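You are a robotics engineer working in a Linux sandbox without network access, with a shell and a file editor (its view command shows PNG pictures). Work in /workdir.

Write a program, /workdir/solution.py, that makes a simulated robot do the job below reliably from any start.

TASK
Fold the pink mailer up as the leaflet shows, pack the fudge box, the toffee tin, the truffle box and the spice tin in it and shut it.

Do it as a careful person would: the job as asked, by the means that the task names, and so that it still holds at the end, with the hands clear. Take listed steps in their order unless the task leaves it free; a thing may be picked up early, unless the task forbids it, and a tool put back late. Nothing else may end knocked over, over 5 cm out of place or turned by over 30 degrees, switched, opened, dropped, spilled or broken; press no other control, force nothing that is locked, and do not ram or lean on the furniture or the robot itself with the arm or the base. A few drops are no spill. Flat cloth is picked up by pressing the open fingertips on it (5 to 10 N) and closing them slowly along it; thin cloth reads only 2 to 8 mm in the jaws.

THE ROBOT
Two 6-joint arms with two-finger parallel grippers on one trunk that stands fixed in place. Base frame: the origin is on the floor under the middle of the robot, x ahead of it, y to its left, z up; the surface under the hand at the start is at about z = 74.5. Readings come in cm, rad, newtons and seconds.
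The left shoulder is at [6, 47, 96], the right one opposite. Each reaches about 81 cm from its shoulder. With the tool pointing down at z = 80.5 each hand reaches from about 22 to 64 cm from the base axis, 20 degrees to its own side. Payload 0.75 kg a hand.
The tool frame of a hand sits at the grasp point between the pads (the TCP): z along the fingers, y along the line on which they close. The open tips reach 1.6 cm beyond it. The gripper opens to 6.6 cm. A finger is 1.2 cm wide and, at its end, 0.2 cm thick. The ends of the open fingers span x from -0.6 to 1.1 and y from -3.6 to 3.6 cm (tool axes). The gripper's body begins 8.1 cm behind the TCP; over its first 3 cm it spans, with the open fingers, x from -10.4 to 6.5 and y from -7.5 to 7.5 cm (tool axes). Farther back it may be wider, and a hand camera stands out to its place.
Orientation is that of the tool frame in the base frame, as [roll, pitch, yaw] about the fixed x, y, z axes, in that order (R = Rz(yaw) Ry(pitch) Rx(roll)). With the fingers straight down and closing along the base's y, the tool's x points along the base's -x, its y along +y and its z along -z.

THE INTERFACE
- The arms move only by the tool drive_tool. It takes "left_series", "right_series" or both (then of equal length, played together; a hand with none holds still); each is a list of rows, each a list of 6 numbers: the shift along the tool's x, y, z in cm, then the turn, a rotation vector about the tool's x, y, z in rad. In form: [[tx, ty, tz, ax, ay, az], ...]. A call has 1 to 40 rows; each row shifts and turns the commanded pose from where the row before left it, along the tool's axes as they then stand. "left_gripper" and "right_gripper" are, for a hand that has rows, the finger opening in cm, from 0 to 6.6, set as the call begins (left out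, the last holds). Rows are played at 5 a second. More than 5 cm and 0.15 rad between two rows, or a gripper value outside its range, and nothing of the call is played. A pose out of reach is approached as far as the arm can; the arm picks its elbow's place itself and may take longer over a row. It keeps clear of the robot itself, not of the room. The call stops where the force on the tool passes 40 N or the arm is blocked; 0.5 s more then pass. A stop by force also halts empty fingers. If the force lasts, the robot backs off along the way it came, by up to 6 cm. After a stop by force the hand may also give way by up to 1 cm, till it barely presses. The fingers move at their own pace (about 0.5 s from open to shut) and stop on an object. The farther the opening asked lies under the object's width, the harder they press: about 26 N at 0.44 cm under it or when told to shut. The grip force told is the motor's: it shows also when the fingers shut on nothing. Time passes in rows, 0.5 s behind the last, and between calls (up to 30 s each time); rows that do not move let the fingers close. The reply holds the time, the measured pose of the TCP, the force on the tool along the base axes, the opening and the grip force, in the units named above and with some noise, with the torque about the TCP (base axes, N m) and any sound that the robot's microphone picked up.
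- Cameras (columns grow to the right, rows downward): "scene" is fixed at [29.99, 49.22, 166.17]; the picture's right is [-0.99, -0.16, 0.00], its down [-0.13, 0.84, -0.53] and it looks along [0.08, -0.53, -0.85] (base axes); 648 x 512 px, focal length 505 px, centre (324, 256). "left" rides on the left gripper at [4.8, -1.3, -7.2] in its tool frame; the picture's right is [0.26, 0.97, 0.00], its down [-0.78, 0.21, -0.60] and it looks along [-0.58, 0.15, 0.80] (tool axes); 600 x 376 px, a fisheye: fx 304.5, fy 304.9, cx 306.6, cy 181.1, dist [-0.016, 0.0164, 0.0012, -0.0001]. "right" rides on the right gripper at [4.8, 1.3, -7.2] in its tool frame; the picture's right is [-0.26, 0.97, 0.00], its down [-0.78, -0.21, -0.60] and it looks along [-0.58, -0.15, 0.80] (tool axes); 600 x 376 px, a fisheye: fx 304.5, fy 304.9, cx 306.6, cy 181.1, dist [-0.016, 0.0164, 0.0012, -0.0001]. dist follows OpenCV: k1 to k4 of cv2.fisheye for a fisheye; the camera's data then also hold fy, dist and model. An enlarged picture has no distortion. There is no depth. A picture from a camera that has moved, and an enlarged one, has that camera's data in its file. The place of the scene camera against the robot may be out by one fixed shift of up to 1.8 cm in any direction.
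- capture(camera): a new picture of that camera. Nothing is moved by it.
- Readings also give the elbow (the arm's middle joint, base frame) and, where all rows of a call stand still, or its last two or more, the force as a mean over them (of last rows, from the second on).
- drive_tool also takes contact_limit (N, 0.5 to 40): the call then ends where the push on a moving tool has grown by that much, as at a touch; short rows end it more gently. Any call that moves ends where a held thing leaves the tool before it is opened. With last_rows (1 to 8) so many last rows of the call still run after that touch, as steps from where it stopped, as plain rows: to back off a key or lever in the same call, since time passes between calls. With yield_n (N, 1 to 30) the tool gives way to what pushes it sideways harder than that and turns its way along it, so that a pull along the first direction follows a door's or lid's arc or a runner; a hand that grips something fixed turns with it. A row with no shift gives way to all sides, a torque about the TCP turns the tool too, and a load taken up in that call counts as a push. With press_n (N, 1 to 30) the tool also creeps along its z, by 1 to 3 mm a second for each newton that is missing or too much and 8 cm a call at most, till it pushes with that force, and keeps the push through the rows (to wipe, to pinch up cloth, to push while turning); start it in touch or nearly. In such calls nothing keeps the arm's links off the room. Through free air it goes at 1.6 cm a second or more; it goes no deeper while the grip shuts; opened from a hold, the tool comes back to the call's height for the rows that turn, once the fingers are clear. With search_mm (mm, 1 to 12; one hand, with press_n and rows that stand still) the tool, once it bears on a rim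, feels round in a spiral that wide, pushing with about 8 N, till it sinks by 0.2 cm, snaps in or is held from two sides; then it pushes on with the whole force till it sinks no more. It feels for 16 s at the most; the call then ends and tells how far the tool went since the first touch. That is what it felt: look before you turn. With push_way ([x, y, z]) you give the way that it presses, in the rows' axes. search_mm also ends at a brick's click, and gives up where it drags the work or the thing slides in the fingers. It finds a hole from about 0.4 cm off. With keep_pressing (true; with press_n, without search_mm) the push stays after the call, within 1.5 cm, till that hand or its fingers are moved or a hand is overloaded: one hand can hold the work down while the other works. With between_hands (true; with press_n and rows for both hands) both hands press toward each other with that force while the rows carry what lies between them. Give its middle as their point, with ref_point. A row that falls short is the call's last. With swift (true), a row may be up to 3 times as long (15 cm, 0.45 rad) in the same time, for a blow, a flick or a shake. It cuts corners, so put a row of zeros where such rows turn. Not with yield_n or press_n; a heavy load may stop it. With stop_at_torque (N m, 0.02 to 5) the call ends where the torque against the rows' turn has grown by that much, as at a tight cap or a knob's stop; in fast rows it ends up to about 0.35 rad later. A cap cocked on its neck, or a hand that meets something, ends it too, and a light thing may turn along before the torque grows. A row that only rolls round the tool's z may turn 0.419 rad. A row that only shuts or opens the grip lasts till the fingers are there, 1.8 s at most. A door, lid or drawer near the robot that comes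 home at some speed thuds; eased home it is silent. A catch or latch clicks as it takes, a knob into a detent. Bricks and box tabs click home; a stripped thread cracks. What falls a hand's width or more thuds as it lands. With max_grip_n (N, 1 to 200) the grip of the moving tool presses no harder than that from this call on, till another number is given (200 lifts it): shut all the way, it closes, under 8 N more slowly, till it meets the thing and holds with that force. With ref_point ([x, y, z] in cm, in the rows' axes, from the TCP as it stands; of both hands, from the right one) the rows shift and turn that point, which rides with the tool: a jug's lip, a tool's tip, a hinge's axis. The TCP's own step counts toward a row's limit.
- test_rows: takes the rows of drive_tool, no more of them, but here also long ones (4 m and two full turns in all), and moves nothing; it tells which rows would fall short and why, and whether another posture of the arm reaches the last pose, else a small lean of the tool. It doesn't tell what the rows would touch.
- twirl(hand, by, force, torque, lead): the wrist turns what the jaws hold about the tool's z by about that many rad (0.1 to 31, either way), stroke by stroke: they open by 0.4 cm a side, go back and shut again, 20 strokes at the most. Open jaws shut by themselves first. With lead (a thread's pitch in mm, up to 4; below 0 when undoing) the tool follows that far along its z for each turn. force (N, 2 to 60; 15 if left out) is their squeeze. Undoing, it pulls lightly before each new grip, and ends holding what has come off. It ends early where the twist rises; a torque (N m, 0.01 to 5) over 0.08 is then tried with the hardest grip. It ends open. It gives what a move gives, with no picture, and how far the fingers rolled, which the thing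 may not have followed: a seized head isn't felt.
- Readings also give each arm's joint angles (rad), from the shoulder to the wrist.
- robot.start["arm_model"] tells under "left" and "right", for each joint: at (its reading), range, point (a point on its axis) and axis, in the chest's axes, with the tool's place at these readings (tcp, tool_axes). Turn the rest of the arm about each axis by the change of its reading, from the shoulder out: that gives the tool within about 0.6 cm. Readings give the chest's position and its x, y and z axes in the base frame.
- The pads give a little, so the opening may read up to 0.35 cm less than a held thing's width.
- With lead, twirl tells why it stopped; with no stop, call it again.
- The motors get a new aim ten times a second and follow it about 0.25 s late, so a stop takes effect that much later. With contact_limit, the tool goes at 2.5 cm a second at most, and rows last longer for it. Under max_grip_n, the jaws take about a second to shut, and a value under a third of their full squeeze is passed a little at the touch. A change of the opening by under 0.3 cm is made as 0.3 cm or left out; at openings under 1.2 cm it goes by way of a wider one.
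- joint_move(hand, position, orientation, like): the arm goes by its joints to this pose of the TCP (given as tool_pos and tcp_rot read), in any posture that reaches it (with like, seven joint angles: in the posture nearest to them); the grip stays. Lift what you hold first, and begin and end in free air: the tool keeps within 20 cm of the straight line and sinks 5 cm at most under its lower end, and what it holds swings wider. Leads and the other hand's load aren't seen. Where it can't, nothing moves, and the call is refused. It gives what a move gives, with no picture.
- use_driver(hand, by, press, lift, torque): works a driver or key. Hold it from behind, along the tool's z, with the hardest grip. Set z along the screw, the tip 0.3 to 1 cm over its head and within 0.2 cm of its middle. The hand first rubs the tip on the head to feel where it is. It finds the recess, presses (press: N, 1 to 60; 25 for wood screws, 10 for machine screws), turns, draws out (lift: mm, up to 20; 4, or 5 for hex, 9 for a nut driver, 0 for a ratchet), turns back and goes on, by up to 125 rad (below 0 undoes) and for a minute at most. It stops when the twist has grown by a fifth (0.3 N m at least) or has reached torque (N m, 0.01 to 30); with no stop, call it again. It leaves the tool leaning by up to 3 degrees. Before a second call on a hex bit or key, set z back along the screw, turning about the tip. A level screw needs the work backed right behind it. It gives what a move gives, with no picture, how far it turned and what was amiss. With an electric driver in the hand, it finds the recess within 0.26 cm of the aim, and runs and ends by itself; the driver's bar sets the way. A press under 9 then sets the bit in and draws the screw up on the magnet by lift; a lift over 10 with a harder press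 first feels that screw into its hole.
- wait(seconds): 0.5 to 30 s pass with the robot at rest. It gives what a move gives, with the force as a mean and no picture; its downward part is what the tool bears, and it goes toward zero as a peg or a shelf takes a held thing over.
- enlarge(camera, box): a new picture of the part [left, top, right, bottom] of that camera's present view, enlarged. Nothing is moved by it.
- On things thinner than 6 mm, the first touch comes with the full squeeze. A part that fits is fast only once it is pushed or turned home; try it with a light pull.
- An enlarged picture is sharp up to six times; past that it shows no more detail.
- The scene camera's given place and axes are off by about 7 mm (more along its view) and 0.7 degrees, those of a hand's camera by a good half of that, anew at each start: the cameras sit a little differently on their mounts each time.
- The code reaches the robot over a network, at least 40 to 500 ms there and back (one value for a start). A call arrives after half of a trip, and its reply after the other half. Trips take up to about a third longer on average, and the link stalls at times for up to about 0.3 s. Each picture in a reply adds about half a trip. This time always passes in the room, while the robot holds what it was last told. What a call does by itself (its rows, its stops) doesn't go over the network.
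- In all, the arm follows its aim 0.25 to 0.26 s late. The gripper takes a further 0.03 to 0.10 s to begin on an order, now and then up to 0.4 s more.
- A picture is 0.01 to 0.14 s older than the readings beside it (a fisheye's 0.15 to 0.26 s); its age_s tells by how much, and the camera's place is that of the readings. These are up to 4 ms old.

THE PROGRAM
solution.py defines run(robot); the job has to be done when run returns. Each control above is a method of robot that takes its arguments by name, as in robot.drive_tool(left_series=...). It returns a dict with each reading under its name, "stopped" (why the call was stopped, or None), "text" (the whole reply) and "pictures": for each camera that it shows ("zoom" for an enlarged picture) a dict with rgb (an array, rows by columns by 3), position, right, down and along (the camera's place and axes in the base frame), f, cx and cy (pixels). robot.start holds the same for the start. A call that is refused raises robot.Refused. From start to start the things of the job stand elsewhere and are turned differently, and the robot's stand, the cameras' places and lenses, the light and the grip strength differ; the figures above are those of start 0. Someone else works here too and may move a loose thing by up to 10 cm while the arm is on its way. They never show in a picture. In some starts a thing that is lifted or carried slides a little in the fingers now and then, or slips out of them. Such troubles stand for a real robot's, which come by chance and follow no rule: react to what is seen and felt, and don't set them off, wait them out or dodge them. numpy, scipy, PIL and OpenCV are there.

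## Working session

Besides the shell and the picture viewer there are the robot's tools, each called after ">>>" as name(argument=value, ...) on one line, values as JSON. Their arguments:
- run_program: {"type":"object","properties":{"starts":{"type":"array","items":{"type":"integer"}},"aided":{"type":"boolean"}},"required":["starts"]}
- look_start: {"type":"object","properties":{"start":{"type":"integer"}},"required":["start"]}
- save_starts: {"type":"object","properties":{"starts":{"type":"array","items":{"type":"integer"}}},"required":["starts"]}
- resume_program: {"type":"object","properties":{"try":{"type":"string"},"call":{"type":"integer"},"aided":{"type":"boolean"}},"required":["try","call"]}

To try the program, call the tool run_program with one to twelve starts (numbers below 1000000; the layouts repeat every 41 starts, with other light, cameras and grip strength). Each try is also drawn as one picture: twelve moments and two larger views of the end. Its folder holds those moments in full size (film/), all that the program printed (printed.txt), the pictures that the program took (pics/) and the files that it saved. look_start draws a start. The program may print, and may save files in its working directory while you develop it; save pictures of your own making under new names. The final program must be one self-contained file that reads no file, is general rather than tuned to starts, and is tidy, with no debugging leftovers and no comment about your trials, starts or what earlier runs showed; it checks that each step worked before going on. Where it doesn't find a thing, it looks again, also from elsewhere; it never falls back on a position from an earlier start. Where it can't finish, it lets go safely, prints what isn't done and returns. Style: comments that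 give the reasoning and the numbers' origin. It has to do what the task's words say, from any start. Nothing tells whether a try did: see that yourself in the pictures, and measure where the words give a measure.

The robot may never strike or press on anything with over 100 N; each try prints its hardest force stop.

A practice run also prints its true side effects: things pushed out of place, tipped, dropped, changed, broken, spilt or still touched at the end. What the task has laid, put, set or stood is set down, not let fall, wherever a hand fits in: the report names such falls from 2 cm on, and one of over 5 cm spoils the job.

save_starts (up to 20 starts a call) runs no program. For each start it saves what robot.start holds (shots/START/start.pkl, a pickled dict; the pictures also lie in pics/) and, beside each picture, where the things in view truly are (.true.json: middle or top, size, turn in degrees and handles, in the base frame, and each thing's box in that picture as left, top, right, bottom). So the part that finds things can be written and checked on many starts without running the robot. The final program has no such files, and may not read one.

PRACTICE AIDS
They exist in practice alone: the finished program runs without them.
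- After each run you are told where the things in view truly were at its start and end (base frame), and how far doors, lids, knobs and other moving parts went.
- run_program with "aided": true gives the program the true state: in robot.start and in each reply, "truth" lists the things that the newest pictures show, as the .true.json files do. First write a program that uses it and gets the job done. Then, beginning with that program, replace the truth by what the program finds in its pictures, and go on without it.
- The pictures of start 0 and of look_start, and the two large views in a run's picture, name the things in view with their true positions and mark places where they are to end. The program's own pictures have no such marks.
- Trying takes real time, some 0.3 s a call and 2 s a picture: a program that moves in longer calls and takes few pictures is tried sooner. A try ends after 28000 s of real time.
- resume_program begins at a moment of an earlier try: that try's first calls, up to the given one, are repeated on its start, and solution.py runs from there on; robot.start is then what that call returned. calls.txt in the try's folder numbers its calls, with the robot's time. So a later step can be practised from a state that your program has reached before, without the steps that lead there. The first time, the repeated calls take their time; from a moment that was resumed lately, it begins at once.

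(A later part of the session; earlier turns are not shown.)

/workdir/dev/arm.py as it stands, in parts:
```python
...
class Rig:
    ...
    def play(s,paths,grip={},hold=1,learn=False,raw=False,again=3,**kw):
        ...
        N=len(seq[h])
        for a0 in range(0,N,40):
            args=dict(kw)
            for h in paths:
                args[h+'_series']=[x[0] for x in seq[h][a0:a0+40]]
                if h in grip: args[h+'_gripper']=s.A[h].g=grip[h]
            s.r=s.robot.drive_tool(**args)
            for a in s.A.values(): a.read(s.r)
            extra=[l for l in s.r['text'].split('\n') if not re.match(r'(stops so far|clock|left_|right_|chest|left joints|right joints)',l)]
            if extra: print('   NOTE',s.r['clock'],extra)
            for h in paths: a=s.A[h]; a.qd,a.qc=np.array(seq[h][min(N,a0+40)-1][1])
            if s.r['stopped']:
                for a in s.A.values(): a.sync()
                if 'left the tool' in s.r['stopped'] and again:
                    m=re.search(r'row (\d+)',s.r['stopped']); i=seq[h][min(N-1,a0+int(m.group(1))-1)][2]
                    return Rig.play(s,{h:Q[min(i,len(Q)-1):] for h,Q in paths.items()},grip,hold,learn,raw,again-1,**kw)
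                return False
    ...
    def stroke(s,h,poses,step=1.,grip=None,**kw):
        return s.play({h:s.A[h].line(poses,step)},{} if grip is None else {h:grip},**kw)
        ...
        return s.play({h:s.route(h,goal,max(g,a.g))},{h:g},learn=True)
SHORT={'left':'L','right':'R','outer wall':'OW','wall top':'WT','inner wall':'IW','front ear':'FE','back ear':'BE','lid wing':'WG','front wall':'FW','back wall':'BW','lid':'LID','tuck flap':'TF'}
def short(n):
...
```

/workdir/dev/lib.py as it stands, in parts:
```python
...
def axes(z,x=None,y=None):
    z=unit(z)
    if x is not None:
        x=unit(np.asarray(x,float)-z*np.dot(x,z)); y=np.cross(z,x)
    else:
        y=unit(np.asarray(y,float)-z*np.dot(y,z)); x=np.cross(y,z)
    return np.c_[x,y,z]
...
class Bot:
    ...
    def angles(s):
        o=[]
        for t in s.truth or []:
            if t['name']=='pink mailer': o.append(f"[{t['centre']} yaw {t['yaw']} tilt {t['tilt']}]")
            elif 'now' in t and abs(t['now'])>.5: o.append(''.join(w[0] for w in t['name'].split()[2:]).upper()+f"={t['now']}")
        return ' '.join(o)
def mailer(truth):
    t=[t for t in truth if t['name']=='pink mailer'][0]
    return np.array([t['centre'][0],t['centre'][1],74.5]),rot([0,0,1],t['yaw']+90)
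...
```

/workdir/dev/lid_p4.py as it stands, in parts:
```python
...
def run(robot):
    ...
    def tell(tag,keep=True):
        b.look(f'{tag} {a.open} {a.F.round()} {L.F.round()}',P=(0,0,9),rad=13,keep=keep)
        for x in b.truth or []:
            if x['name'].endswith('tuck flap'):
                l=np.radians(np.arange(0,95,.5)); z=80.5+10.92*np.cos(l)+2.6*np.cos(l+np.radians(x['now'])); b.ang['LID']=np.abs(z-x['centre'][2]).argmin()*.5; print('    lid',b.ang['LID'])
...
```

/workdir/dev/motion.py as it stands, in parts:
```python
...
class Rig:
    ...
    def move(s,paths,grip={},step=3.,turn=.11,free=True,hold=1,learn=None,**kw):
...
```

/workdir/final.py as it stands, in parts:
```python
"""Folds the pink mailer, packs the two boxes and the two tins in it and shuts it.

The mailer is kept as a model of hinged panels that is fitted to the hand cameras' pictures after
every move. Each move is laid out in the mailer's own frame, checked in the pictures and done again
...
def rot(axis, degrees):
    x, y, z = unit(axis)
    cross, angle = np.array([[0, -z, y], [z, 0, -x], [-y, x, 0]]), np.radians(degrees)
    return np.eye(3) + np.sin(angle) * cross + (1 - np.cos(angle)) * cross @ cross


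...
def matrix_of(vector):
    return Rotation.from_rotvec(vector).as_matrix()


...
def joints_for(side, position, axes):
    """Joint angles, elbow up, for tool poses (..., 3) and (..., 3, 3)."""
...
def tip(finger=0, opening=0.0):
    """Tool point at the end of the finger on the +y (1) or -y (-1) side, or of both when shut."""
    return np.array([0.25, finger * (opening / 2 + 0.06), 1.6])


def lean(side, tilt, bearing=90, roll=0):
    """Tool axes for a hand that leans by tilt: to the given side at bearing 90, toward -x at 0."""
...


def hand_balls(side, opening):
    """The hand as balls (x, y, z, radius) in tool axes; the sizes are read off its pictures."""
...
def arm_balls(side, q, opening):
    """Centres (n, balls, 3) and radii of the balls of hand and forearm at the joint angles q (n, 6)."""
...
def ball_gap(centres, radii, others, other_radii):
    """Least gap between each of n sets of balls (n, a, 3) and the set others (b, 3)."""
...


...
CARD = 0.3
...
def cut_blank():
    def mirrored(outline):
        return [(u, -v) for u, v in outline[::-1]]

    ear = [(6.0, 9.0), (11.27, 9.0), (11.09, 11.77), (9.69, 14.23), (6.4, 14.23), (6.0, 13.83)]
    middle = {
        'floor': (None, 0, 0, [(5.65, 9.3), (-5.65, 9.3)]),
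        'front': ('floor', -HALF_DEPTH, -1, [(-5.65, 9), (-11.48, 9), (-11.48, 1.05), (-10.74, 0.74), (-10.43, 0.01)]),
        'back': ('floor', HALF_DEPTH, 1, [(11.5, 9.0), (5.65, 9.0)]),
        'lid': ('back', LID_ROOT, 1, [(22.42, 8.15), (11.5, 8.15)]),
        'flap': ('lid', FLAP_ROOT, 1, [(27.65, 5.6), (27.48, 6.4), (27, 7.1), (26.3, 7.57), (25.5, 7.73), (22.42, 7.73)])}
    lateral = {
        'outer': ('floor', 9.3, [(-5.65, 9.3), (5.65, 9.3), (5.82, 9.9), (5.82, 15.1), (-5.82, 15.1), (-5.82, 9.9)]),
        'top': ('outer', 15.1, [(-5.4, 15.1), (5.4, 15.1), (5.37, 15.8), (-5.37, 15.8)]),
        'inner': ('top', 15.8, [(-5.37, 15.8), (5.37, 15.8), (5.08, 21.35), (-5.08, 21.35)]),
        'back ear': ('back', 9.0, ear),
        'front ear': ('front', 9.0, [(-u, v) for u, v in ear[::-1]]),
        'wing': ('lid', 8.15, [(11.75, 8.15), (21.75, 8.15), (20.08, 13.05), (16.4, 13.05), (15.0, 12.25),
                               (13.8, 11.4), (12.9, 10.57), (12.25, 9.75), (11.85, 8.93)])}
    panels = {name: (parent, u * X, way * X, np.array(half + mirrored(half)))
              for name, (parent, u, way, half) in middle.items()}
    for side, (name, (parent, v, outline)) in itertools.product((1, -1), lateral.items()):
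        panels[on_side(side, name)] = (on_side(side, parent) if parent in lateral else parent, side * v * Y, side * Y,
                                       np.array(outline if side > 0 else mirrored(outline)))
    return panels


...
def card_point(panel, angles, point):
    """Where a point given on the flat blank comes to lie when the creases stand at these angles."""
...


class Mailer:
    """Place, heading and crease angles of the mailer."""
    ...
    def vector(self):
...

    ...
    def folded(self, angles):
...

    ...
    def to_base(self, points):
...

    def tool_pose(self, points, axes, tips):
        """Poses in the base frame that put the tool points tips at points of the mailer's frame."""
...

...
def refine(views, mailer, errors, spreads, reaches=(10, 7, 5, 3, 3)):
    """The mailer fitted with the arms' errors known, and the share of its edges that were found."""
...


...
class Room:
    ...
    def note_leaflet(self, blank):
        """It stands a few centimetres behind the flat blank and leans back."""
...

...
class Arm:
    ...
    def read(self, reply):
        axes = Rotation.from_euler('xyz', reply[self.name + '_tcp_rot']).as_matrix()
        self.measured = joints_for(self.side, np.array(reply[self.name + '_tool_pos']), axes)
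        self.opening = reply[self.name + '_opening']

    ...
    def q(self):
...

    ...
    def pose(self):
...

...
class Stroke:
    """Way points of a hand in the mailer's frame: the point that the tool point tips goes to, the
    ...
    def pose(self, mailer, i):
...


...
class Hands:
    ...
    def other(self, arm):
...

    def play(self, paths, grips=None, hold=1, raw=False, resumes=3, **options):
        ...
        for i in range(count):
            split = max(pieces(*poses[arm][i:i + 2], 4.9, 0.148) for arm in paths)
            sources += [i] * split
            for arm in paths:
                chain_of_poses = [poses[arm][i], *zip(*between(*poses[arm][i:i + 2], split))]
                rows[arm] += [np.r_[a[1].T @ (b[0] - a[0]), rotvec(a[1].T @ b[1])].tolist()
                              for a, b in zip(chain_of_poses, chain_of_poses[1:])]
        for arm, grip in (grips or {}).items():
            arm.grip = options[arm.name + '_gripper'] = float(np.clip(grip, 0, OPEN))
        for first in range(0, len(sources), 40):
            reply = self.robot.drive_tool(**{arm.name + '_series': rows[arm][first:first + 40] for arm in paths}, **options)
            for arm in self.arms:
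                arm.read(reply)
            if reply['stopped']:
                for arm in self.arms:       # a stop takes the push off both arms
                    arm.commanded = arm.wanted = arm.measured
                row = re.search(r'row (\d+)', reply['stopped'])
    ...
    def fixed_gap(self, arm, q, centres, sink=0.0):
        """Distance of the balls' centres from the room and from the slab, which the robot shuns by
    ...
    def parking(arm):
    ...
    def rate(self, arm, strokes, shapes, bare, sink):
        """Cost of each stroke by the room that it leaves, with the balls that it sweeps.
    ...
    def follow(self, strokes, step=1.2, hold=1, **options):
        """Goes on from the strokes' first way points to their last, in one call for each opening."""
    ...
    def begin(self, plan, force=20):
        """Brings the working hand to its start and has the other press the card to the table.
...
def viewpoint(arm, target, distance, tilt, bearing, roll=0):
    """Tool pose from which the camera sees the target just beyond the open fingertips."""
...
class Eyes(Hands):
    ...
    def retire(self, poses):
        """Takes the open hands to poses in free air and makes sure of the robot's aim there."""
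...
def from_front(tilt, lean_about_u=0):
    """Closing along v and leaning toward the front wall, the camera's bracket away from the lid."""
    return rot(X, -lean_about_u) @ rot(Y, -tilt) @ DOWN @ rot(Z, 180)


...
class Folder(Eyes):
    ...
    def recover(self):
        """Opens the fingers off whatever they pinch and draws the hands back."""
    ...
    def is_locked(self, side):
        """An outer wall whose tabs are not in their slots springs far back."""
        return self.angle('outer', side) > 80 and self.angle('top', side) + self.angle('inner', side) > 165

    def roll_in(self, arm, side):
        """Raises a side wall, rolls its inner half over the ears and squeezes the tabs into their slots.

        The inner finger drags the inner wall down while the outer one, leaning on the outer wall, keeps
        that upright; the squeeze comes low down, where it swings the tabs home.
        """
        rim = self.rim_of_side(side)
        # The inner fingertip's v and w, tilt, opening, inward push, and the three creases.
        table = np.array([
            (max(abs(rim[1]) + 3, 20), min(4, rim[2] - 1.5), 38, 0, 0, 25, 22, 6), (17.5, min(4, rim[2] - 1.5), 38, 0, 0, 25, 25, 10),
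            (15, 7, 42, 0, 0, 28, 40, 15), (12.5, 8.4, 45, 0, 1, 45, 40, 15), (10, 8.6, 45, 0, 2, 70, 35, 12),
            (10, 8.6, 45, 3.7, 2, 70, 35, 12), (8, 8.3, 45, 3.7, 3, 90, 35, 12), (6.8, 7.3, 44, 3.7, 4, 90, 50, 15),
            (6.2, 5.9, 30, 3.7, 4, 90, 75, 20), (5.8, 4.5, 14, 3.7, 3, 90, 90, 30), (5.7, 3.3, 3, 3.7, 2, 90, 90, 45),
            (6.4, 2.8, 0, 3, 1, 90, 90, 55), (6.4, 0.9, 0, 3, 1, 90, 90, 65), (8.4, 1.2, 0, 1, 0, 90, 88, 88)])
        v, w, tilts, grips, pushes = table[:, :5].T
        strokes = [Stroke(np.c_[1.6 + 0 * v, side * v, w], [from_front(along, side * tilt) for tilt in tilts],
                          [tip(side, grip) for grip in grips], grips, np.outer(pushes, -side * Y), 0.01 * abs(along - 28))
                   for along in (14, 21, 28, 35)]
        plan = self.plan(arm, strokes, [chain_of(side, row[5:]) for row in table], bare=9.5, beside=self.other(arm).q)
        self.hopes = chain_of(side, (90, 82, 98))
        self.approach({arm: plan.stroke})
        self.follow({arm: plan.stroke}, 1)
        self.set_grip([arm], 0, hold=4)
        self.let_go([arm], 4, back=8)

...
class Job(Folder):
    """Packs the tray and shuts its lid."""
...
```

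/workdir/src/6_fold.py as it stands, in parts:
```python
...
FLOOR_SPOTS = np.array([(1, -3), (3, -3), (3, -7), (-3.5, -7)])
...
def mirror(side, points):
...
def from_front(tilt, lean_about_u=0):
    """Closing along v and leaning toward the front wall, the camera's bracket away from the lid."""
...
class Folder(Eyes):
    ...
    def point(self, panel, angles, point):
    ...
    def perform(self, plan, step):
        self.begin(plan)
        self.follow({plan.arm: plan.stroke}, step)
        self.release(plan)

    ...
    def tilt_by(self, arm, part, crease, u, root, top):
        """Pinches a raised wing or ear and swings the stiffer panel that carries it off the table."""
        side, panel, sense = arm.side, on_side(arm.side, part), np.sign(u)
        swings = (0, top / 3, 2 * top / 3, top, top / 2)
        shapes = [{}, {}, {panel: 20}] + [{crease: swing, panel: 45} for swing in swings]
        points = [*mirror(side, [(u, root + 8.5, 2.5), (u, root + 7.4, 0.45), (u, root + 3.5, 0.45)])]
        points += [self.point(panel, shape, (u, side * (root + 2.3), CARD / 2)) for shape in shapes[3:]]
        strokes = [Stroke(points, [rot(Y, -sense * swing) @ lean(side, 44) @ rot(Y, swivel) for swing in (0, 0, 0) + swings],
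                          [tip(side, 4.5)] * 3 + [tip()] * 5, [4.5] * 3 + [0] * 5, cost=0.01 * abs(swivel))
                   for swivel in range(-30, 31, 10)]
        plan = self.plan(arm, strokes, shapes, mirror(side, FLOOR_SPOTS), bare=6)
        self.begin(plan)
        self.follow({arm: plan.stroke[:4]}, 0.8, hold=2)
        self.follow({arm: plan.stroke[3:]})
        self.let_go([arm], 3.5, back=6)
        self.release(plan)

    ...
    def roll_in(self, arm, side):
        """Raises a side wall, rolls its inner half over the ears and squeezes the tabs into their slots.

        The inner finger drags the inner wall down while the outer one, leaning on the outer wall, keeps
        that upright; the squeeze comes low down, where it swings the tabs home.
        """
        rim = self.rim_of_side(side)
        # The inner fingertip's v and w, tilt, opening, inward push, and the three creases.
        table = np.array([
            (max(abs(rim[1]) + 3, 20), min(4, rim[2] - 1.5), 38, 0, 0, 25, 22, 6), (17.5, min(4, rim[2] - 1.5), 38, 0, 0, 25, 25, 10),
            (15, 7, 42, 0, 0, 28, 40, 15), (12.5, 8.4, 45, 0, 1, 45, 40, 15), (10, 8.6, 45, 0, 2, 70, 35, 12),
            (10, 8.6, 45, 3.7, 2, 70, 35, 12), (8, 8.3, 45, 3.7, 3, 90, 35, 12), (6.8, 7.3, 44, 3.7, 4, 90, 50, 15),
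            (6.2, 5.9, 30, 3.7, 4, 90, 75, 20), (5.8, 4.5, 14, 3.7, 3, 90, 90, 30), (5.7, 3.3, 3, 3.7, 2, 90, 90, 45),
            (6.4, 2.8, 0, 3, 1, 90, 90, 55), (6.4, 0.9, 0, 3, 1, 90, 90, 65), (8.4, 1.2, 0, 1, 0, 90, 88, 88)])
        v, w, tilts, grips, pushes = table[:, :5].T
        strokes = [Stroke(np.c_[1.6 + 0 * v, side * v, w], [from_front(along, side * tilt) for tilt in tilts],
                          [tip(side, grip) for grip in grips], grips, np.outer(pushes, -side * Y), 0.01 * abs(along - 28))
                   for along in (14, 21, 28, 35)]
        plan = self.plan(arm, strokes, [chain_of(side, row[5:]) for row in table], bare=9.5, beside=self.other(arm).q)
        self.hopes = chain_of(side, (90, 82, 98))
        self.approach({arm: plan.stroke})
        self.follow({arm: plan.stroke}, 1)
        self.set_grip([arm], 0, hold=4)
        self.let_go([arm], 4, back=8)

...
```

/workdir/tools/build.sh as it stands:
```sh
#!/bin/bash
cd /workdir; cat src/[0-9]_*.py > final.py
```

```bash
        self.play({arm: arm.line([(position, axes)], 1.5)})
        self.set_grip([arm], 0, hold=5, max_grip_n=8)       # a carton takes no more
        arm.load_radius = item.size[0] / 2 + 0.5
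        self.check_load(arm, item)
        self.play({arm: arm.line([(position + 8 * Z, axes)], 2)})

    @staticmethod
    def check_load(arm, item):
        if abs(arm.opening - item.size[1]) > 0.6:
            raise Setback(f'the {item.name} is not in the hand')

    def put(self, arm, item):
        """A box goes in tilted, as the finger beside the wall needs room, and settles when the hand opens."""
        along, tilt = item.leans
        axes, berth = from_front(along, -item.side * tilt), np.array([*item.berth, 1.1 + np.sin(np.radians(tilt)) * item.size[1] / 2])
        stroke = Stroke([berth + (-1.5, 0, 7.5), berth + 2.5 * Z, berth], axes)
        self.approach({arm: stroke}, park=True)
        self.check_load(arm, item)
        self.follow({arm: stroke}, 1)
        self.check_load(arm, item)
        arm.load_radius = 0.0
        self.set_grip([arm], item.size[1] + 0.6)
        position, axes = arm.pose()
        self.play({arm: arm.line([(position - back * axes[:, 2] + back / 2 * Z, axes) for back in (2, 6)], 1.5)}, max_grip_n=200)
        item.packed = True

    def pack_item(self, item):
        arm = self.left if item.side > 0 else self.right
        self.find_item(arm, item)
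        self.pick(arm, item)
        self.put(arm, item)

    def pack(self):
        self.turn_to(40, 0, (3, 4, 12))
        for item in self.room.items:
            self.until(lambda: item.packed, lambda: self.pack_item(item), f'the {item.name} is not packed')

    def wing_grasp(self, side, lid, wing, tilt, back):
        """Point and axes of a pinch on a wing from the lid's far end, tilted outward and drawn back."""
        turns, shifts = panel_frames({**self.mailer.angles, 'lid': lid, on_side(side, 'wing'): wing})
        panel, fingers = NAMES.index(on_side(side, 'wing')), rot(Z, 12 * side) @ -X
        axes = rot(np.cross(fingers, Z), tilt) @ tool_axes(fingers, -side * Z)
        return turns[panel] @ ((19.6, 10.25 * side, CARD / 2) - back * fingers) + shifts[panel], turns[panel] @ axes

    def fold_wings(self):
        """Both hands pinch the wings, fold them and lead them down between the side walls."""
        lid, strokes = self.angle('lid'), {}
        for arm in self.arms:
            wing = self.angle('wing', arm.side)
            # Lid, wing, tilt, distance drawn back, opening.
            table = [(lid, wing, 0, 5, 3), (lid, wing, 0, 0, 3), (lid, wing, 0, 0, 0)]
            table += [(lid, wing + share * (96 - wing), 10 * share ** 2, 0, 0) for share in np.linspace(0, 1, 8)[1:]]
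            table += [(swing, np.interp(swing, (35, 58), (96, 91)), 10, 0, 0) for swing in np.linspace(lid, 68, 8)[1:]]
            table += [(59, 93, 10, 0, 0), (50, 94, 10, 0, 0), (50, 94, 10, 0, 2.5), (44, 90, 10, 3, 2.5), (44, 90, 10, 11, 2.5)]
            strokes[arm] = Stroke(*zip(*(self.wing_grasp(arm.side, *row[:4]) for row in table)), grips=[row[4] for row in table])
        self.hopes = {'lid': 31, 'left wing': 82, 'right wing': 82}
        self.approach(strokes)
        self.follow({arm: stroke[:3] for arm, stroke in strokes.items()}, 1, hold=2)
        if min(arm.opening for arm in self.arms) < 0.08:
            raise Setback('a wing is not between the fingers')
        self.follow({arm: stroke[2:] for arm, stroke in strokes.items()}, 0.8)

    def push_flap(self, table):
        """The right hand's front finger goes through rows of lid, flap, distance from the flap's crease,
        lean, opening and push, while the left hand's fingers behind the back wall keep the tray in place."""
        lid, flap, along, tilts, grips, pushes = np.array(table, float).T
        shapes = [{'lid': a, 'flap': b} for a, b in zip(lid, flap)]
        inward = pushes[:, None] * np.array([rot(Y, -swing) @ -X for swing in lid + flap])
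        stroke = Stroke([self.point('flap', shape, (FLAP_ROOT + d, 0, -0.1)) for shape, d in zip(shapes, along)],
                        [lean(-1, tilt, 0) for tilt in tilts], [tip(-np.sign(lean(-1, 0, 0)[0, 1]), grip) for grip in grips], grips, inward)
        stops = [Stroke([(6.8, 1.5, 3.5)], lean(1, tilt, bearing, roll), cost=0.01 * (abs(tilt - 55) + abs(bearing - 112)))
                 for tilt in (48, 55, 62) for bearing in (104, 112, 120) for roll in (0, 180)]
        stop = self.plan(self.left, stops, [{}], beside=joints_for(-1, *stroke.pose(self.mailer, len(table) // 2))).stroke
        point, axes = stop.points[0], stop.axes[0]
        arrival = Stroke([point + 2 * X - 3 * axes[:, 2], point + 2 * X, point], axes)
        self.approach({self.left: arrival, self.right: stroke})
        self.follow({self.left: arrival}, 0.8)
        self.follow({self.right: stroke, self.left: Stroke([point] * len(table), axes, loads=-np.outer(inward[:, 0].clip(0), X))}, 1)
        self.withdraw([self.right], up=5)
        self.follow({self.left: arrival[::-1]})

    def crease_flap(self):
        """With the wings resting on the side walls the lid does not give way, so the flap's crease does."""
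        lid, flap = self.angle('lid'), self.angle('flap')
        self.hopes = {'flap': 65, 'lid': lid}
        self.push_flap([(lid, flap - 25, 4.7, 5, OPEN, 0), (lid, flap, 4.7, 5, OPEN, 0), (lid, max(flap, 30), 4.6, 8, OPEN, 1),
                        (lid + 1, 60, 4.5, 12, OPEN, 2), (lid + 1, 80, 4.3, 15, OPEN, 4), (lid + 2, 100, 4.1, 20, OPEN, 5),
                        (lid + 3, 116, 4, 25, OPEN, 6), (lid + 2, 95, 4.1, 20, OPEN, 1), (lid, 70, 4.4, 14, OPEN, 0), (lid, 40, 5, 10, OPEN, 0)])

    def press_wings_in(self):
        """Each half-open hand sits astride a corner of the lid, squeezes the wing in and carries the lid down."""
        lid, grip, strokes = self.angle('lid'), 3.4, {}
        # Lid, wing, distance out and up from the corner, push inward and downward.
        table = [(lid, 82, 2, 2.5, 0, 0), (lid, 82, 1, 0.7, 0, 0), (lid, 82, 0.5, 0.3, 0, 0), (lid, 85, 0, 0.2, 2, 0),
                 (lid, 88, 0, 0, 4, 0), (lid, 90, 0, 0, 6, 0), (lid + 1, 90, 0, 0, 6, 1)]
        table += [(swing, 90, 0, 0, 5.5, 2) for swing in np.linspace(lid + 3, 68, 12)]
        table += [(68, 88, 0, 0, 3, 2), (68, 88, 0, 0, 0, 2), (68, 88, 1.2, 0, 0, 2), (68, 88, 1.2, 0, 0, 0), (68, 88, 1.2, 3, 0, 0)]
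        for arm in self.arms:
            side, wing, rows = arm.side, on_side(arm.side, 'wing'), []
            for swing, fold, out, up, squeeze, push in table:
                normal = rot(Y, -swing) @ X
                across = unit(2.1 * normal - side * np.sqrt(grip ** 2 - 2.1 ** 2) * Y)
                axes = tool_axes(side * np.cross(across, X) * -1, across)
                axes = axes if axes[0, 0] < 0 else axes @ rot(Z, 180)
                point = self.point(wing, {'lid': swing, wing: fold}, (19.7, 10.35 * side, 0)) + out * side * Y + up * normal
                rows.append((point, axes, tip(-np.sign(axes[:, 1] @ across), grip), grip, -squeeze * side * Y - push * normal))
            strokes[arm] = Stroke(*zip(*rows))
        self.hopes = {'lid': 45, 'left wing': 86, 'right wing': 86}
        self.approach(strokes)
        self.follow(strokes, 0.55)

    def tuck_flap(self):
        """The front finger folds the flap under, and the rear one takes the lid down till the flap is inside."""
        lid = max(self.angle('lid'), 52)
        self.hopes = {'lid': 71, 'flap': 105}
        self.push_flap([(lid, 30, 4.2, 12, OPEN, 0), (lid, 60, 4.2, 15, OPEN, 0), (lid, 85, 4.1, 20, OPEN, 1), (lid + 1, 100, 4, 22, OPEN, 3),
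                        (lid + 2, 110, 3.8, 25, OPEN, 4), (lid + 2, 110, 3.8, 25, 4.6, 4), (66, 110, 3.6, 24, 4.6, 4),
                        (75, 104, 2, 12, 4.6, 2), (86, 88, 0.2, 0, 4.6, 0)])

    def press_lid(self):
        stroke = Stroke([(-3.5, -2, 12), (-3.9, -2, 8), (-3.9, -2, 6.4), (-3.9, -2, 6.1), (-3.9, -2, 6.1)], lean(-1, 15, 60),
                        loads=np.outer((0, 1, 2, 6, 14), -Z))
        self.hopes = {'lid': 91, 'flap': 89, 'left wing': 90, 'right wing': 90}
        self.approach({self.right: stroke}, park=True)
        self.follow({self.right: stroke}, 0.6, hold=3)
        self.withdraw([self.right], up=5)

    def work_on_lid(self):
        lid, flap = self.angle('lid'), self.angle('flap')
        if lid > 60 and flap > 85:
            self.press_lid()
        elif lid < 40 and min(self.angle('wing', 1), self.angle('wing', -1)) < 70:
            self.fold_wings()
        elif lid < 40:
            self.crease_flap() if flap < 50 else self.press_wings_in()
        else:
            self.tuck_flap()

    def shut(self):
        self.until(lambda: self.angle('lid') > 86, self.work_on_lid, 'the lid does not stay shut', 14)

    STAGES = ('calibrate', 'survey', 'raise_back_wall', 'settle', 'raise_front_wall', 'fold_ears', 'raise_sides',
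              'lock_sides', 'pack', 'shut')


def run(robot):
    job = Job(robot)
    for i, stage in enumerate(Job.STAGES):
        try:
            getattr(job, stage)()
        except (GiveUp, Setback, robot.Refused) as reason:
            job.recover()
            print(f'Stopped: {reason}. Not done:', ', '.join(Job.STAGES[i:]).replace('_', ' '))
            return
EOF
tools/build.sh; wc final.py; tools/py -c "
import sys; sys.path.insert(0,'/workdir')
from final import *
for s in(1,-1):
  l=np.radians(40); n=np.array([np.cos(l),0,np.sin(l)]); d=unit(n*2.1-s*Y*2.67); bk=np.array([0,s*d[2],-s*d[1]]); print(-bk, side:=-s*np.cross(d,X), rot(Y,-40)@X, n)
ph=np.radians(130); print([-np.cos(ph),0,-np.sin(ph)], rot(Y,-130)@-X)
print(scoop(Y,13,10,1)); import job; print(job.scoop(Y,13,10,1))
"
```

```text
/dev/vda        252G  4.2G   77G   6% /
 1683 11633 92996 final.py
[-0.         -0.3973787  -0.78601178] [ 0.         -0.3973787  -0.78601178] [0.76604444 0.         0.64278761] [0.76604444 0.         0.64278761]
[-0.          0.3973787  -0.78601178] [ 0.          0.3973787  -0.78601178] [0.76604444 0.         0.64278761] [0.76604444 0.         0.64278761]
[np.float64(0.6427876096865394), 0, np.float64(-0.766044443118978)] [ 0.64278761  0.         -0.76604444]
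[[-0.98480775  0.03906234  0.16919759]
 [ 0.          0.97437006 -0.22495105]
 [-0.17364818 -0.22153354 -0.95956719]]
[[-0.98  0.04  0.17]
 [ 0.    0.97 -0.22]
 [-0.17 -0.22 -0.96]]
```

```bash
cd /workdir; mkdir -p dev/st; cat > dev/wrap.py <<'EOF'
"""development wrapper: logging, truth, resume, dry runs"""
import sys,os,re,pickle,time,traceback,importlib.util,shutil,numpy as np,cv2
sys.path.insert(0,'/workdir')
import final as F
from final import X,Y,Z,Mailer
np.set_printoptions(precision=1,suppress=True,linewidth=200)
LONG={'outer wall':'outer','wall top':'top','inner wall':'inner','lid wing':'wing','front wall':'front','back wall':'back','tuck flap':'flap'}
def cname(n):
    n=n[12:]
    if n in LONG or n=='lid': return LONG.get(n,n)
    s,_,r=n.partition(' '); return s+' '+LONG.get(r,r)
AB={n:(n[0].upper()+{'outer':'O','top':'T','inner':'I','back ear':'B','front ear':'F','wing':'W'}[n.split(' ',1)[1]] if ' ' in n else n) for n in F.CREASES}
def true_mailer(truth,base):
    ang=dict(base.angles); pose=base.vector()[:3]; seen=set(); tilt=0
    for t in truth:
        if t['name']=='pink mailer': pose=[*t['centre'][:2],base.yaw+(t['yaw']+90-base.yaw+180)%360-180]; seen.add('pose'); tilt=t.get('tilt',0)
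        elif 'now' in t and cname(t['name']) in ang: ang[cname(t['name'])]=t['now']; seen.add(cname(t['name']))
    m=Mailer(*pose,ang); m.seen=seen; m.tilt=tilt; return m
def fmt(m,ref=None):
    s=f"[{m.origin[0]:.1f},{m.origin[1]:.1f},{m.yaw:.0f}{' TILT%d'%m.tilt if getattr(m,'tilt',0) else ''}] "
    return s+' '.join(f"{AB[n]}={a:.0f}{'' if n in getattr(m,'seen',[n]) else '?'}" for n,a in m.angles.items() if (abs(a)>2 if ref is None else abs(a-ref.angles[n])>2.5))
class Proxy:
    def __init__(s,robot): s.r=robot; s.start=robot.start; s.Refused=getattr(robot,'Refused',None); s.n=0; s.truth=[]; s.last=robot.start
    def __getattr__(s,name):
        def call(**k):
            r=getattr(s.r,name)(**k); s.n+=1; s.last=r
            if name in('capture','enlarge'): s.truth=s.truth+list(r.get('truth') or [])
            else:
                s.truth=[]; extra=[l for l in r['text'].split('\n') if l and not re.match(r'(stops so far|clock|left_|right_|chest|left joints|right joints)',l)]
                if extra: print('   NOTE',s.n,[x[:110] for x in extra])
            return r
        return call
class Dev(F.Job):
    PEEK=(); TRUTH=True; DRY=False; STOP=None; LOOKS=999; VERBOSE=False; ITEMS_TRUE=True
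    def save(s):
        if not s.DRY: pickle.dump((s.robot.n,{k:v for k,v in s.__dict__.items() if k!='robot'},s.robot.last),open(f"/workdir/dev/st/{s.robot.last['clock']}_{os.getpid()}.pkl",'wb'))
    def log(s,kind,**k):
        if not s.DRY: pickle.dump(k,open(f'{kind}{s.robot.n:03d}.pkl','wb'))
    def view(s,arm):
        if s.DRY: return None
        v=super().view(arm); v.args=dict(arm=pickle.dumps(arm),other=pickle.dumps(s.other(arm)),pic={**v.picture,'rgb':cv2.imencode('.png',v.picture['rgb'])[1]}); s.recent=getattr(s,'recent',[])[-13:]+[v.args]; return v
    def calibrate(s):
        if s.DRY: s.mailer=s.robot.r.mailer; s.room.note_leaflet(s.mailer); return
        super().calibrate(); s.log('cal',views=s.recent,truth=s.robot.start.get('truth')); s.recent=[]
        print('calibrated',s.robot.n,s.robot.last['clock'],s.mailer.vector()[:3],fmt(true_mailer(s.robot.start.get('truth') or [],s.mailer)))
        for a in s.arms: print('  ',np.degrees(a.errors[:6]),a.errors[6:9],'lag',(a.lag*1e3).astype(int).tolist())
    def anchor(s,arm):
        b=(arm.measured-arm.commanded)*1e3; super().anchor(arm); print('   anchor',arm.name,b.astype(int),((arm.measured-arm.commanded)*1e3).astype(int))
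    def true_items(s,items):
        T={t['name']:t for t in s.known+s.robot.truth}; s.known=list(T.values())
        for i in items:
            t=T[i.name]; i.top=np.array(t['centre'])+Z*i.size[2]/2; i.yaw=t['yaw']
    def find_items(s,views):
        s.known=list(s.robot.start.get('truth') or [])
        if not s.DRY: s.log('survey',views=[v.args for a in s.arms for v in views[a]],truth=s.known+s.robot.truth)
        s.true_items(s.room.items)
    def find_item(s,arm,item):
        s.retire({arm:F.viewpoint(arm,item.top,24,10,20)}); v=s.view(arm)
        if v: s.log('item',views=[v.args],truth=s.robot.truth,name=item.name)
        s.true_items([item])
    def interpret(s,views,errors):
        if s.DRY:
            s.mailer=s.mailer.folded(s.hopes); return s.mailer,1
        T=true_mailer(s.robot.truth,s.mailer.folded(s.hopes)); s.log('look',views=[v.args for v in views],before=s.mailer,hopes=s.hopes,errors=errors,truth=T,raw=s.robot.truth)
        t0=time.process_time(); m,f=super().interpret(views,errors); dt=time.process_time()-t0
        if not s.robot.truth: print(f" {s.robot.n} t{s.robot.last['clock']:.0f}",fmt(m,s.mailer),f'{f:.2f}'); return m,f
        bad=fmt(m,T).split('] ')[1]; d=m.vector()[:3]-T.vector()[:3]
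        print(f" {s.robot.n} t{s.robot.last['clock']:.0f}",fmt(T,s.mailer),f'| vis {d} {f:.2f} {bad}')
        if not s.TRUTH: return m,f
        m,f=F.refine(views,T,errors,{n:.5 for n in T.seen},(5,3,3)); return m,1
    def look(s,holder=None):
        super().look(holder); s.recent=[]
        if holder is None:
            s.save(); Dev.LOOKS-=1
            if Dev.LOOKS<=0: raise SystemExit
    def plan(s,*a,**k):
        p=super().plan(*a,**k); s.costs=getattr(s,'costs',[])+[f'{p.arm.name[0]}{p.cost:.1f}']; return p
    def until(s,done,move,failure,tries=5):
        def logged():
            s.costs=[]
            try: move()
            finally: print(s.stage,move.__name__,s.attempt,*s.costs,end=':')
        super().until(done,logged,failure,tries)
    def play(s,paths,*a,**k):
        r=super().play(paths,*a,**k); stack=[f.name for f in traceback.extract_stack()]
        if not s.DRY and 'travel' not in stack and stack.count('play')==1 and any(n in stack for n in s.PEEK): s.peek(stack[-2],paths)
        return r
    def peek(s,tag,arms,rad=14):
        c=s.scene; P=s.mailer.to_base((0,0,4)); q=(P-c['position'])@np.c_[c['right'],c['down'],c['along']]; x,y=np.array([c['cx'],c['cy']])+c['f']*q[:2]/q[2]; w=rad*c['f']/q[2]
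        s.robot.enlarge(camera='scene',box=[int(v) for v in(max(0,x-1.26*w),max(0,y-w),min(648,x+1.26*w),min(512,y+w))])
        T=true_mailer(s.robot.truth,s.mailer)
        print('    ',s.robot.n,tag,*[f"{a.name[0]}{s.mailer.axes.T@(a.pose()[0]+a.pose()[1]@F.tip()-s.mailer.origin)}g{a.opening:.1f}" for a in arms],fmt(T,s.mailer))
def main(robot,cls=None,then=None,**config):
    cls=cls or Dev
    for k,v in config.items(): setattr(Dev,k,v)
    p=Proxy(robot)
    if robot.start['clock']>0:
        D='/workdir/dev/st/'; C=[pickle.load(open(D+f,'rb')) for f in os.listdir(D) if abs(robot.start['clock']-float(f.split('_')[0]))<3]
        dist=lambda c:sum(np.abs(c[1][h].measured-F.joints_for(sd,np.array(robot.start[h+'_tool_pos']),F.Rotation.from_euler('xyz',robot.start[h+'_tcp_rot']).as_matrix())).sum() for h,sd in(('left',1),('right',-1)))+.01*abs(c[2]['clock']-robot.start['clock'])
        c=min(C,key=dist); job=cls.__new__(cls); job.__dict__.update(c[1]); job.robot=p; p.n=c[0]; print('resumed',c[0],round(dist(c),3),job.stage,fmt(job.mailer))
    else: job=cls(p); job.stage='calibrate'; job.scene={k:v for k,v in robot.start['pictures']['scene'].items() if k!='rgb'}
    if not Dev.DRY: shutil.copy('/workdir/final.py','final_used.txt')
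    S=F.Job.STAGES
    try:
        if then: return then(job)
        for stage in S[S.index(job.stage):]:
            job.stage=stage
            if stage!='calibrate': job.save()
            if stage==Dev.STOP: break
            getattr(job,stage)()
        print('END',p.n,p.last['clock'])
    except SystemExit: pass
    except (F.GiveUp,F.Setback) as e: print('GAVE UP',e); job.recover()
    return job
EOF
cat > tools/dry.py <<'EOF'
import sys,json,glob,pickle,time; from wrap import *
class Mock:
    Refused=ZeroDivisionError
    def __init__(s,k):
        s.start=pickle.load(open(f'/workdir/shots/{k}/start.pkl','rb')); T={}
        for f in glob.glob(f'/workdir/shots/{k}/pics/*.true.json'):
            d=json.load(open(f)); d=d if isinstance(d,list) else d.get('things',d)
            for t in d: T[t['name']]=t
        s.start['truth']=list(T.values()); s.mailer=true_mailer(s.start['truth'],Mailer(0,0,0)); s.clock=0
        s.pose={h:(np.array(s.start[h+'_tool_pos']),F.Rotation.from_euler('xyz',s.start[h+'_tcp_rot']).as_matrix()) for h in('left','right')}; s.g=dict(left=6.6,right=6.6); s.job=None
    def reply(s):
        r=dict(clock=round(s.clock,1),stopped=None,text='')
        for h,(p,R) in s.pose.items(): r[h+'_tool_pos']=p; r[h+'_tcp_rot']=F.Rotation.from_matrix(R).as_euler('xyz'); r[h+'_opening']=max(s.g[h],s.width[h])
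        return r
    width=dict(left=.25,right=.25)
    def drive_tool(s,**k):
        for h in s.pose:
            for row in k.get(h+'_series',[]):
                assert np.linalg.norm(row[:3])<5 and np.linalg.norm(row[3:])<.15
                p,R=s.pose[h]; s.pose[h]=(p+R@row[:3],R@F.matrix_of(row[3:])); n=len(k[h+'_series'])
            s.g[h]=k.get(h+'_gripper',s.g[h])
        s.clock+=n*.2+.8; return s.reply()
    def joint_move(s,**k): return s.reply()
class D(Dev):
    def check_load(s,arm,item): pass
for k in sys.argv[1:]:
    t=time.time(); print('==',k); main(Mock(int(k)),D,DRY=True); print(f' cpu {time.time()-t:.0f}')
EOF
tools/py tools/dry.py 5 2>&1 | tail -30
```

```text
== 5
   anchor left [0 0 0 0 0 0] [0 0 0 0 0 0]
   anchor right [0 0 0 0 0 0] [0 0 0 0 0 0]
raise_back_wall lift_lid 0 l0.4 r0.5:   anchor left [0 0 0 0 0 0] [0 0 0 0 0 0]
   anchor right [0 0 0 0 0 0] [0 0 0 0 0 0]
raise_back_wall lift_lid 1 l22.0:Trying again: no room for the move
raise_back_wall lift_lid 2 l2.8 r1.7:   anchor left [0 0 0 0 0 0] [0 0 0 0 0 0]
   anchor right [0 0 0 0 0 0] [0 0 0 0 0 0]
raise_back_wall bend_back 0 l2.0 r1.9:settle <lambda> 0:raise_front_wall lift_front 0 l0.4 r0.3:raise_front_wall lift_front 1 r0.7:raise_front_wall lift_front 2 l1.1 r1.1:fold_ears <lambda> 0 l0.8:fold_ears <lambda> 0 l0.8:fold_ears <lambda> 0 r0.6:fold_ears <lambda> 0 r0.5:raise_sides <lambda> 0 l0.2:raise_sides <lambda> 1 l0.5:raise_sides <lambda> 0 r0.2:raise_sides <lambda> 1 r0.5:lock_sides <lambda> 0:lock_sides lock_at_slab 0 r0.5 r0.1:lock_sides <lambda> 0:lock_sides lock_second_side 0 r22047.2:Trying again: out of the right arm's reach
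pack <lambda> 0:pack <lambda> 0:pack <lambda> 0:pack <lambda> 0:shut work_on_lid 0:shut work_on_lid 1 l0.7:Trying again: a pose is out of reach
shut work_on_lid 2:shut work_on_lid 3 l0.6:shut work_on_lid 4:END 243 646.8
 cpu 14
```

```bash
cd /workdir; python3 - <<'EOF'
p='dev/wrap.py'; s=open(p).read()
s=s.replace("""        b=(arm.measured-arm.commanded)*1e3; super()""","""        if s.DRY: return
        b=(arm.measured-arm.commanded)*1e3; super()""")
s=s.replace("""        p=super().plan(*a,**k); s.costs=getattr(s,'costs',[])+[f'{p.arm.name[0]}{p.cost:.1f}']; return p""","""        p=super().plan(*a,**k); s.costs=getattr(s,'costs',[])+[f'{p.arm.name[0]}{p.cost:.1f}']
        if s.VERBOSE and p.cost>s.VERBOSE: s.explain(p,a[2],k.get('bare',4),k.get('beside'))
        return p
    def explain(s,p,shapes,bare,beside):
        st=p.stroke; arm=p.arm; q=F.joints_for(arm.side,*s.mailer.tool_pose(st.points,st.axes,st.tips)); o=s.other(arm); R=[]
        oq=F.joints_for(o.side,*p.holder.pose(s.mailer,0)) if p.holder else beside if beside is not None else F.joints_for(o.side,*s.parking(o)); ob,orr=F.arm_balls(o.side,oq[None],0)
        for i in range(len(q)):
            c,r=F.arm_balls(arm.side,q[i:i+1],st.grips[i]); own=np.r_[F.hand_balls(arm.side,st.grips[i])[:,:3],np.full((6,3),99)]
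            card=s.mailer.folded(shapes[min(i,len(shapes)-1)]).gap(c)[0]+9*(np.linalg.norm(own-st.tips[i],axis=1)<bare)-r; fx=s.fixed_gap(arm,q[i:i+1],c)[0]-r; m=np.minimum(q[i]-F.JOINT_LOW,F.JOINT_HIGH-q[i])
            R.append((card.min(),card.argmin(),fx.min(),fx.argmin(),12*m.min(),m.argmin()+1,F.ball_gap(c,r,ob[0],orr)[0],0))
        R=np.array(R); print('    ?',arm.name,*[f'{n} {R[:,j].min():.1f}@{R[:,j].argmin()}/{R[R[:,j].argmin(),j+1]:.0f}' for n,j in(('card',0),('fixed',2),('joint',4),('other',6))],p.holder and f'hold {p.holder.points[0]} {s.rate(o,[p.holder],shapes,2.2,2)[0]}')""")
s=s.replace("""            try: move()
            finally: print(s.stage,move.__name__,s.attempt,*s.costs,end=':')""","""            s.ops=[]
            try: move()
            except F.Setback:
                if s.DRY: print('   at',[f.name for f in traceback.extract_tb(sys.exc_info()[2])][1:]); 
                raise
            finally: print(s.ops[0] if s.ops else move.__name__,s.attempt,*s.costs,end=': ')""")
s=s.replace("def main(","""def named(n):
    def op(s,*a,**k):
        s.ops=getattr(s,'ops',[])+[n]; return getattr(F.Job,n)(s,*a,**k)
    setattr(Dev,n,op)
for n in 'pry tilt_by sweep_plan bend_back drag bend_front_plan fold_ear lift_side turn lock_at_slab lock_second_side pack_item fold_wings crease_flap press_wings_in tuck_flap press_lid'.split(): named(n)
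def main(""")
open(p,'w').write(s)
EOF
sed -i 's/main(Mock(int(k)),D,DRY=True)/main(Mock(int(k)),D,DRY=True,VERBOSE=1.5)/' tools/dry.py; tools/py tools/dry.py 5 2>&1 | tail -30
```

```text
== 5
pry 0 l0.4 r0.5:     ? left card 3.6@6/8 fixed 8.4@1/39 joint -0.7@6/4 other 8.6@6/0 hold [ 1.  -3.   0.3] [0.1]
   at ['lift_lid', 'op', 'tilt_by', 'begin']
tilt_by 1 l22.0: Trying again: no room for the move
    ? left card -1.0@3/9 fixed 3.2@1/39 joint 0.1@9/4 other 19.7@11/0 hold [  2.  -17.5   0.3] [0.4]
    ? right card -0.9@4/21 fixed 3.6@1/38 joint 2.6@2/2 other 20.2@3/0 hold [ 2.  17.5  0.3] [0.4]
sweep_plan 2 l2.8 r1.7:     ? left card -1.4@12/31 fixed 5.3@0/39 joint 2.6@1/2 other 17.9@9/0 hold [  2.  -17.5   0.3] [0.2]
    ? right card -1.4@11/42 fixed 7.8@0/38 joint 4.7@1/2 other 17.2@9/0 hold [ 2.  17.5  0.3] [0.2]
bend_back 0 l2.0 r1.9: drag 0: pry 0 l0.4 r0.3: tilt_by 1 r0.7: bend_front_plan 2 l1.1 r1.1: fold_ear 0 l0.8: fold_ear 0 l0.8: fold_ear 0 r0.6: fold_ear 0 r0.5: lift_side 0 l0.2: lift_side 1 l0.5: lift_side 0 r0.2: lift_side 1 r0.5: turn 0: turn 0 r0.5 r0.1: turn 0:     ? right card 1.3@12/10 fixed 3.4@0/30 joint -0.5@8/5 other 1.5@11/0 None
   at ['op', 'lock_second_side', 'lock_side', 'roll_in', 'follow', 'play', 'play', 'orders']
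turn 0 r22047.2: Trying again: out of the right arm's reach
pack_item 0: pack_item 0: pack_item 0: pack_item 0: fold_wings 0:    at ['work_on_lid', 'op', 'crease_flap', 'push_flap', 'approach', 'travel']
crease_flap 1 l0.7: Trying again: a pose is out of reach
press_wings_in 2: tuck_flap 3 l0.6: press_lid 4: END 237 646.8
 cpu 14
```

```bash
cd /workdir; python3 - <<'EOF'
p='src/6_fold.py'; s=open(p).read()
old=s[s.index("        swings = (0, top / 3"):s.index("        self.begin(plan)\n        self.follow({arm: plan.stroke[:4]}")]
new='''        swings, strokes = (0, top / 3, 2 * top / 3, top, top / 2), []
        entry = mirror(side, [(u, root + 8.5, 2.5), (u, root + 7.4, 0.45), (u, root + 3.5, 0.45)])
        for tilt, swivel in itertools.product((44, 36, 28), range(-30, 31, 10)):
            held = [self.point(panel, {crease: swing, panel: 89 - tilt}, (u, side * (root + 2.3), CARD / 2)) for swing in swings]
            axes = [lean(side, 44)] * 3 + [rot(Y, -sense * swing) @ lean(side, tilt) for swing in swings]
            strokes.append(Stroke([*entry, *held], axes @ rot(Y, swivel), [tip(side, 4.5)] * 3 + [tip()] * 5, [4.5] * 3 + [0] * 5,
                                  cost=0.01 * (abs(swivel) + 44 - tilt)))
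        shapes = [{}, {}, {panel: 20}] + [{crease: swing, panel: 50} for swing in swings]
        plan = self.plan(arm, strokes, shapes, mirror(side, FLOOR_SPOTS), bare=6)
'''
s=s.replace(old,new)
s=s.replace('''[from_front(along, side * tilt) for tilt in tilts],
                          [tip(side, grip) for grip in grips], grips, np.outer(pushes, -side * Y), 0.01 * abs(along - 28))
                   for along in (14, 21, 28, 35)]''','''
                          [from_front(np.interp(tilt, (10, 32), (last, first)), side * tilt) for tilt in tilts],
                          [tip(side, grip) for grip in grips], grips, np.outer(pushes, -side * Y), 0.01 * abs(last - first))
                   for first in (0, 7, 14, 21, 28) for last in (21, 28, 35)]''').replace("side * v, w], \n","side * v, w],\n")
open(p,'w').write(s)
EOF
tools/build.sh; tools/py -c "
from wrap import *
np.set_printoptions(precision=2)
for x in(38,40):
  m=Mailer(x,0,0,dict(back=89))
  for t,b,r in((55,112,0),(55,112,180),(48,104,0),(55,104,0)):
    R=F.lean(1,t,b,r); print(x,t,b,r,[F.joints_for(1,*m.tool_pose(p,R,F.tip())) for p in(np.array([6.8,1.5,3.5]),np.array([8.8,1.5,3.5])-3*R[:,2])])
  for l,f,t in((31,-25,5),(31,30,8),(33,116,25),(86,88,0)):
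    R=F.lean(-1,t,0); print(F.joints_for(-1,*m.tool_pose(F.card_point('flap',dict(back=89,lid=l,flap=f),(27,0,0)),R,F.tip(-np.sign(R[0,1]),6.6))))
"
```

```text
38 55 112 0 [array([-0.57,  1.03,  1.1 , -1.1 ,  1.12,  0.39]), array([-0.51,  1.04,  1.01, -1.05,  1.21,  0.34])]
38 55 112 180 [array([-0.57,  1.01,  1.14, -1.11,  1.11, -2.73]), array([-0.51,  1.02,  1.05, -1.06,  1.2 , -2.78])]
38 48 104 0 [array([-0.61,  0.93,  1.24, -1.04,  0.93,  0.28]), array([-0.55,  0.91,  1.18, -0.99,  1.01,  0.24])]
38 55 104 0 [array([-0.58,  0.95,  1.27, -1.21,  0.97,  0.43]), array([-0.52,  0.95,  1.21, -1.15,  1.05,  0.39])]
[ 0.95  1.04  0.2  -0.07  1.86  2.5 ]
[ 1.02  0.75  0.8  -0.12  1.51  2.59]
[ 1.11  0.68  1.18 -0.43  1.11  2.84]
[1.01 0.92 1.03 0.   1.19 2.58]
40 55 112 0 [array([-0.55,  1.09,  0.96, -1.07,  1.17,  0.33]), array([-0.49,  1.12,  0.84, -1.02,  1.27,  0.28])]
40 55 112 180 [array([-0.55,  1.07,  1.01, -1.08,  1.16, -2.79]), array([-0.49,  1.1 ,  0.89, -1.03,  1.25, -2.84])]
40 48 104 0 [array([-0.59,  0.98,  1.13, -1.  ,  0.98,  0.23]), array([-0.53,  0.98,  1.06, -0.95,  1.06,  0.19])]
40 55 104 0 [array([-0.56,  1.01,  1.15, -1.16,  1.01,  0.37]), array([-0.5 ,  1.01,  1.09, -1.11,  1.09,  0.33])]
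[ 0.92  1.04  0.2  -0.07  1.85  2.47]
[ 0.99  0.82  0.68 -0.12  1.57  2.56]
[ 1.07  0.72  1.12 -0.42  1.13  2.79]
[0.98 0.96 0.94 0.   1.24 2.55]
```

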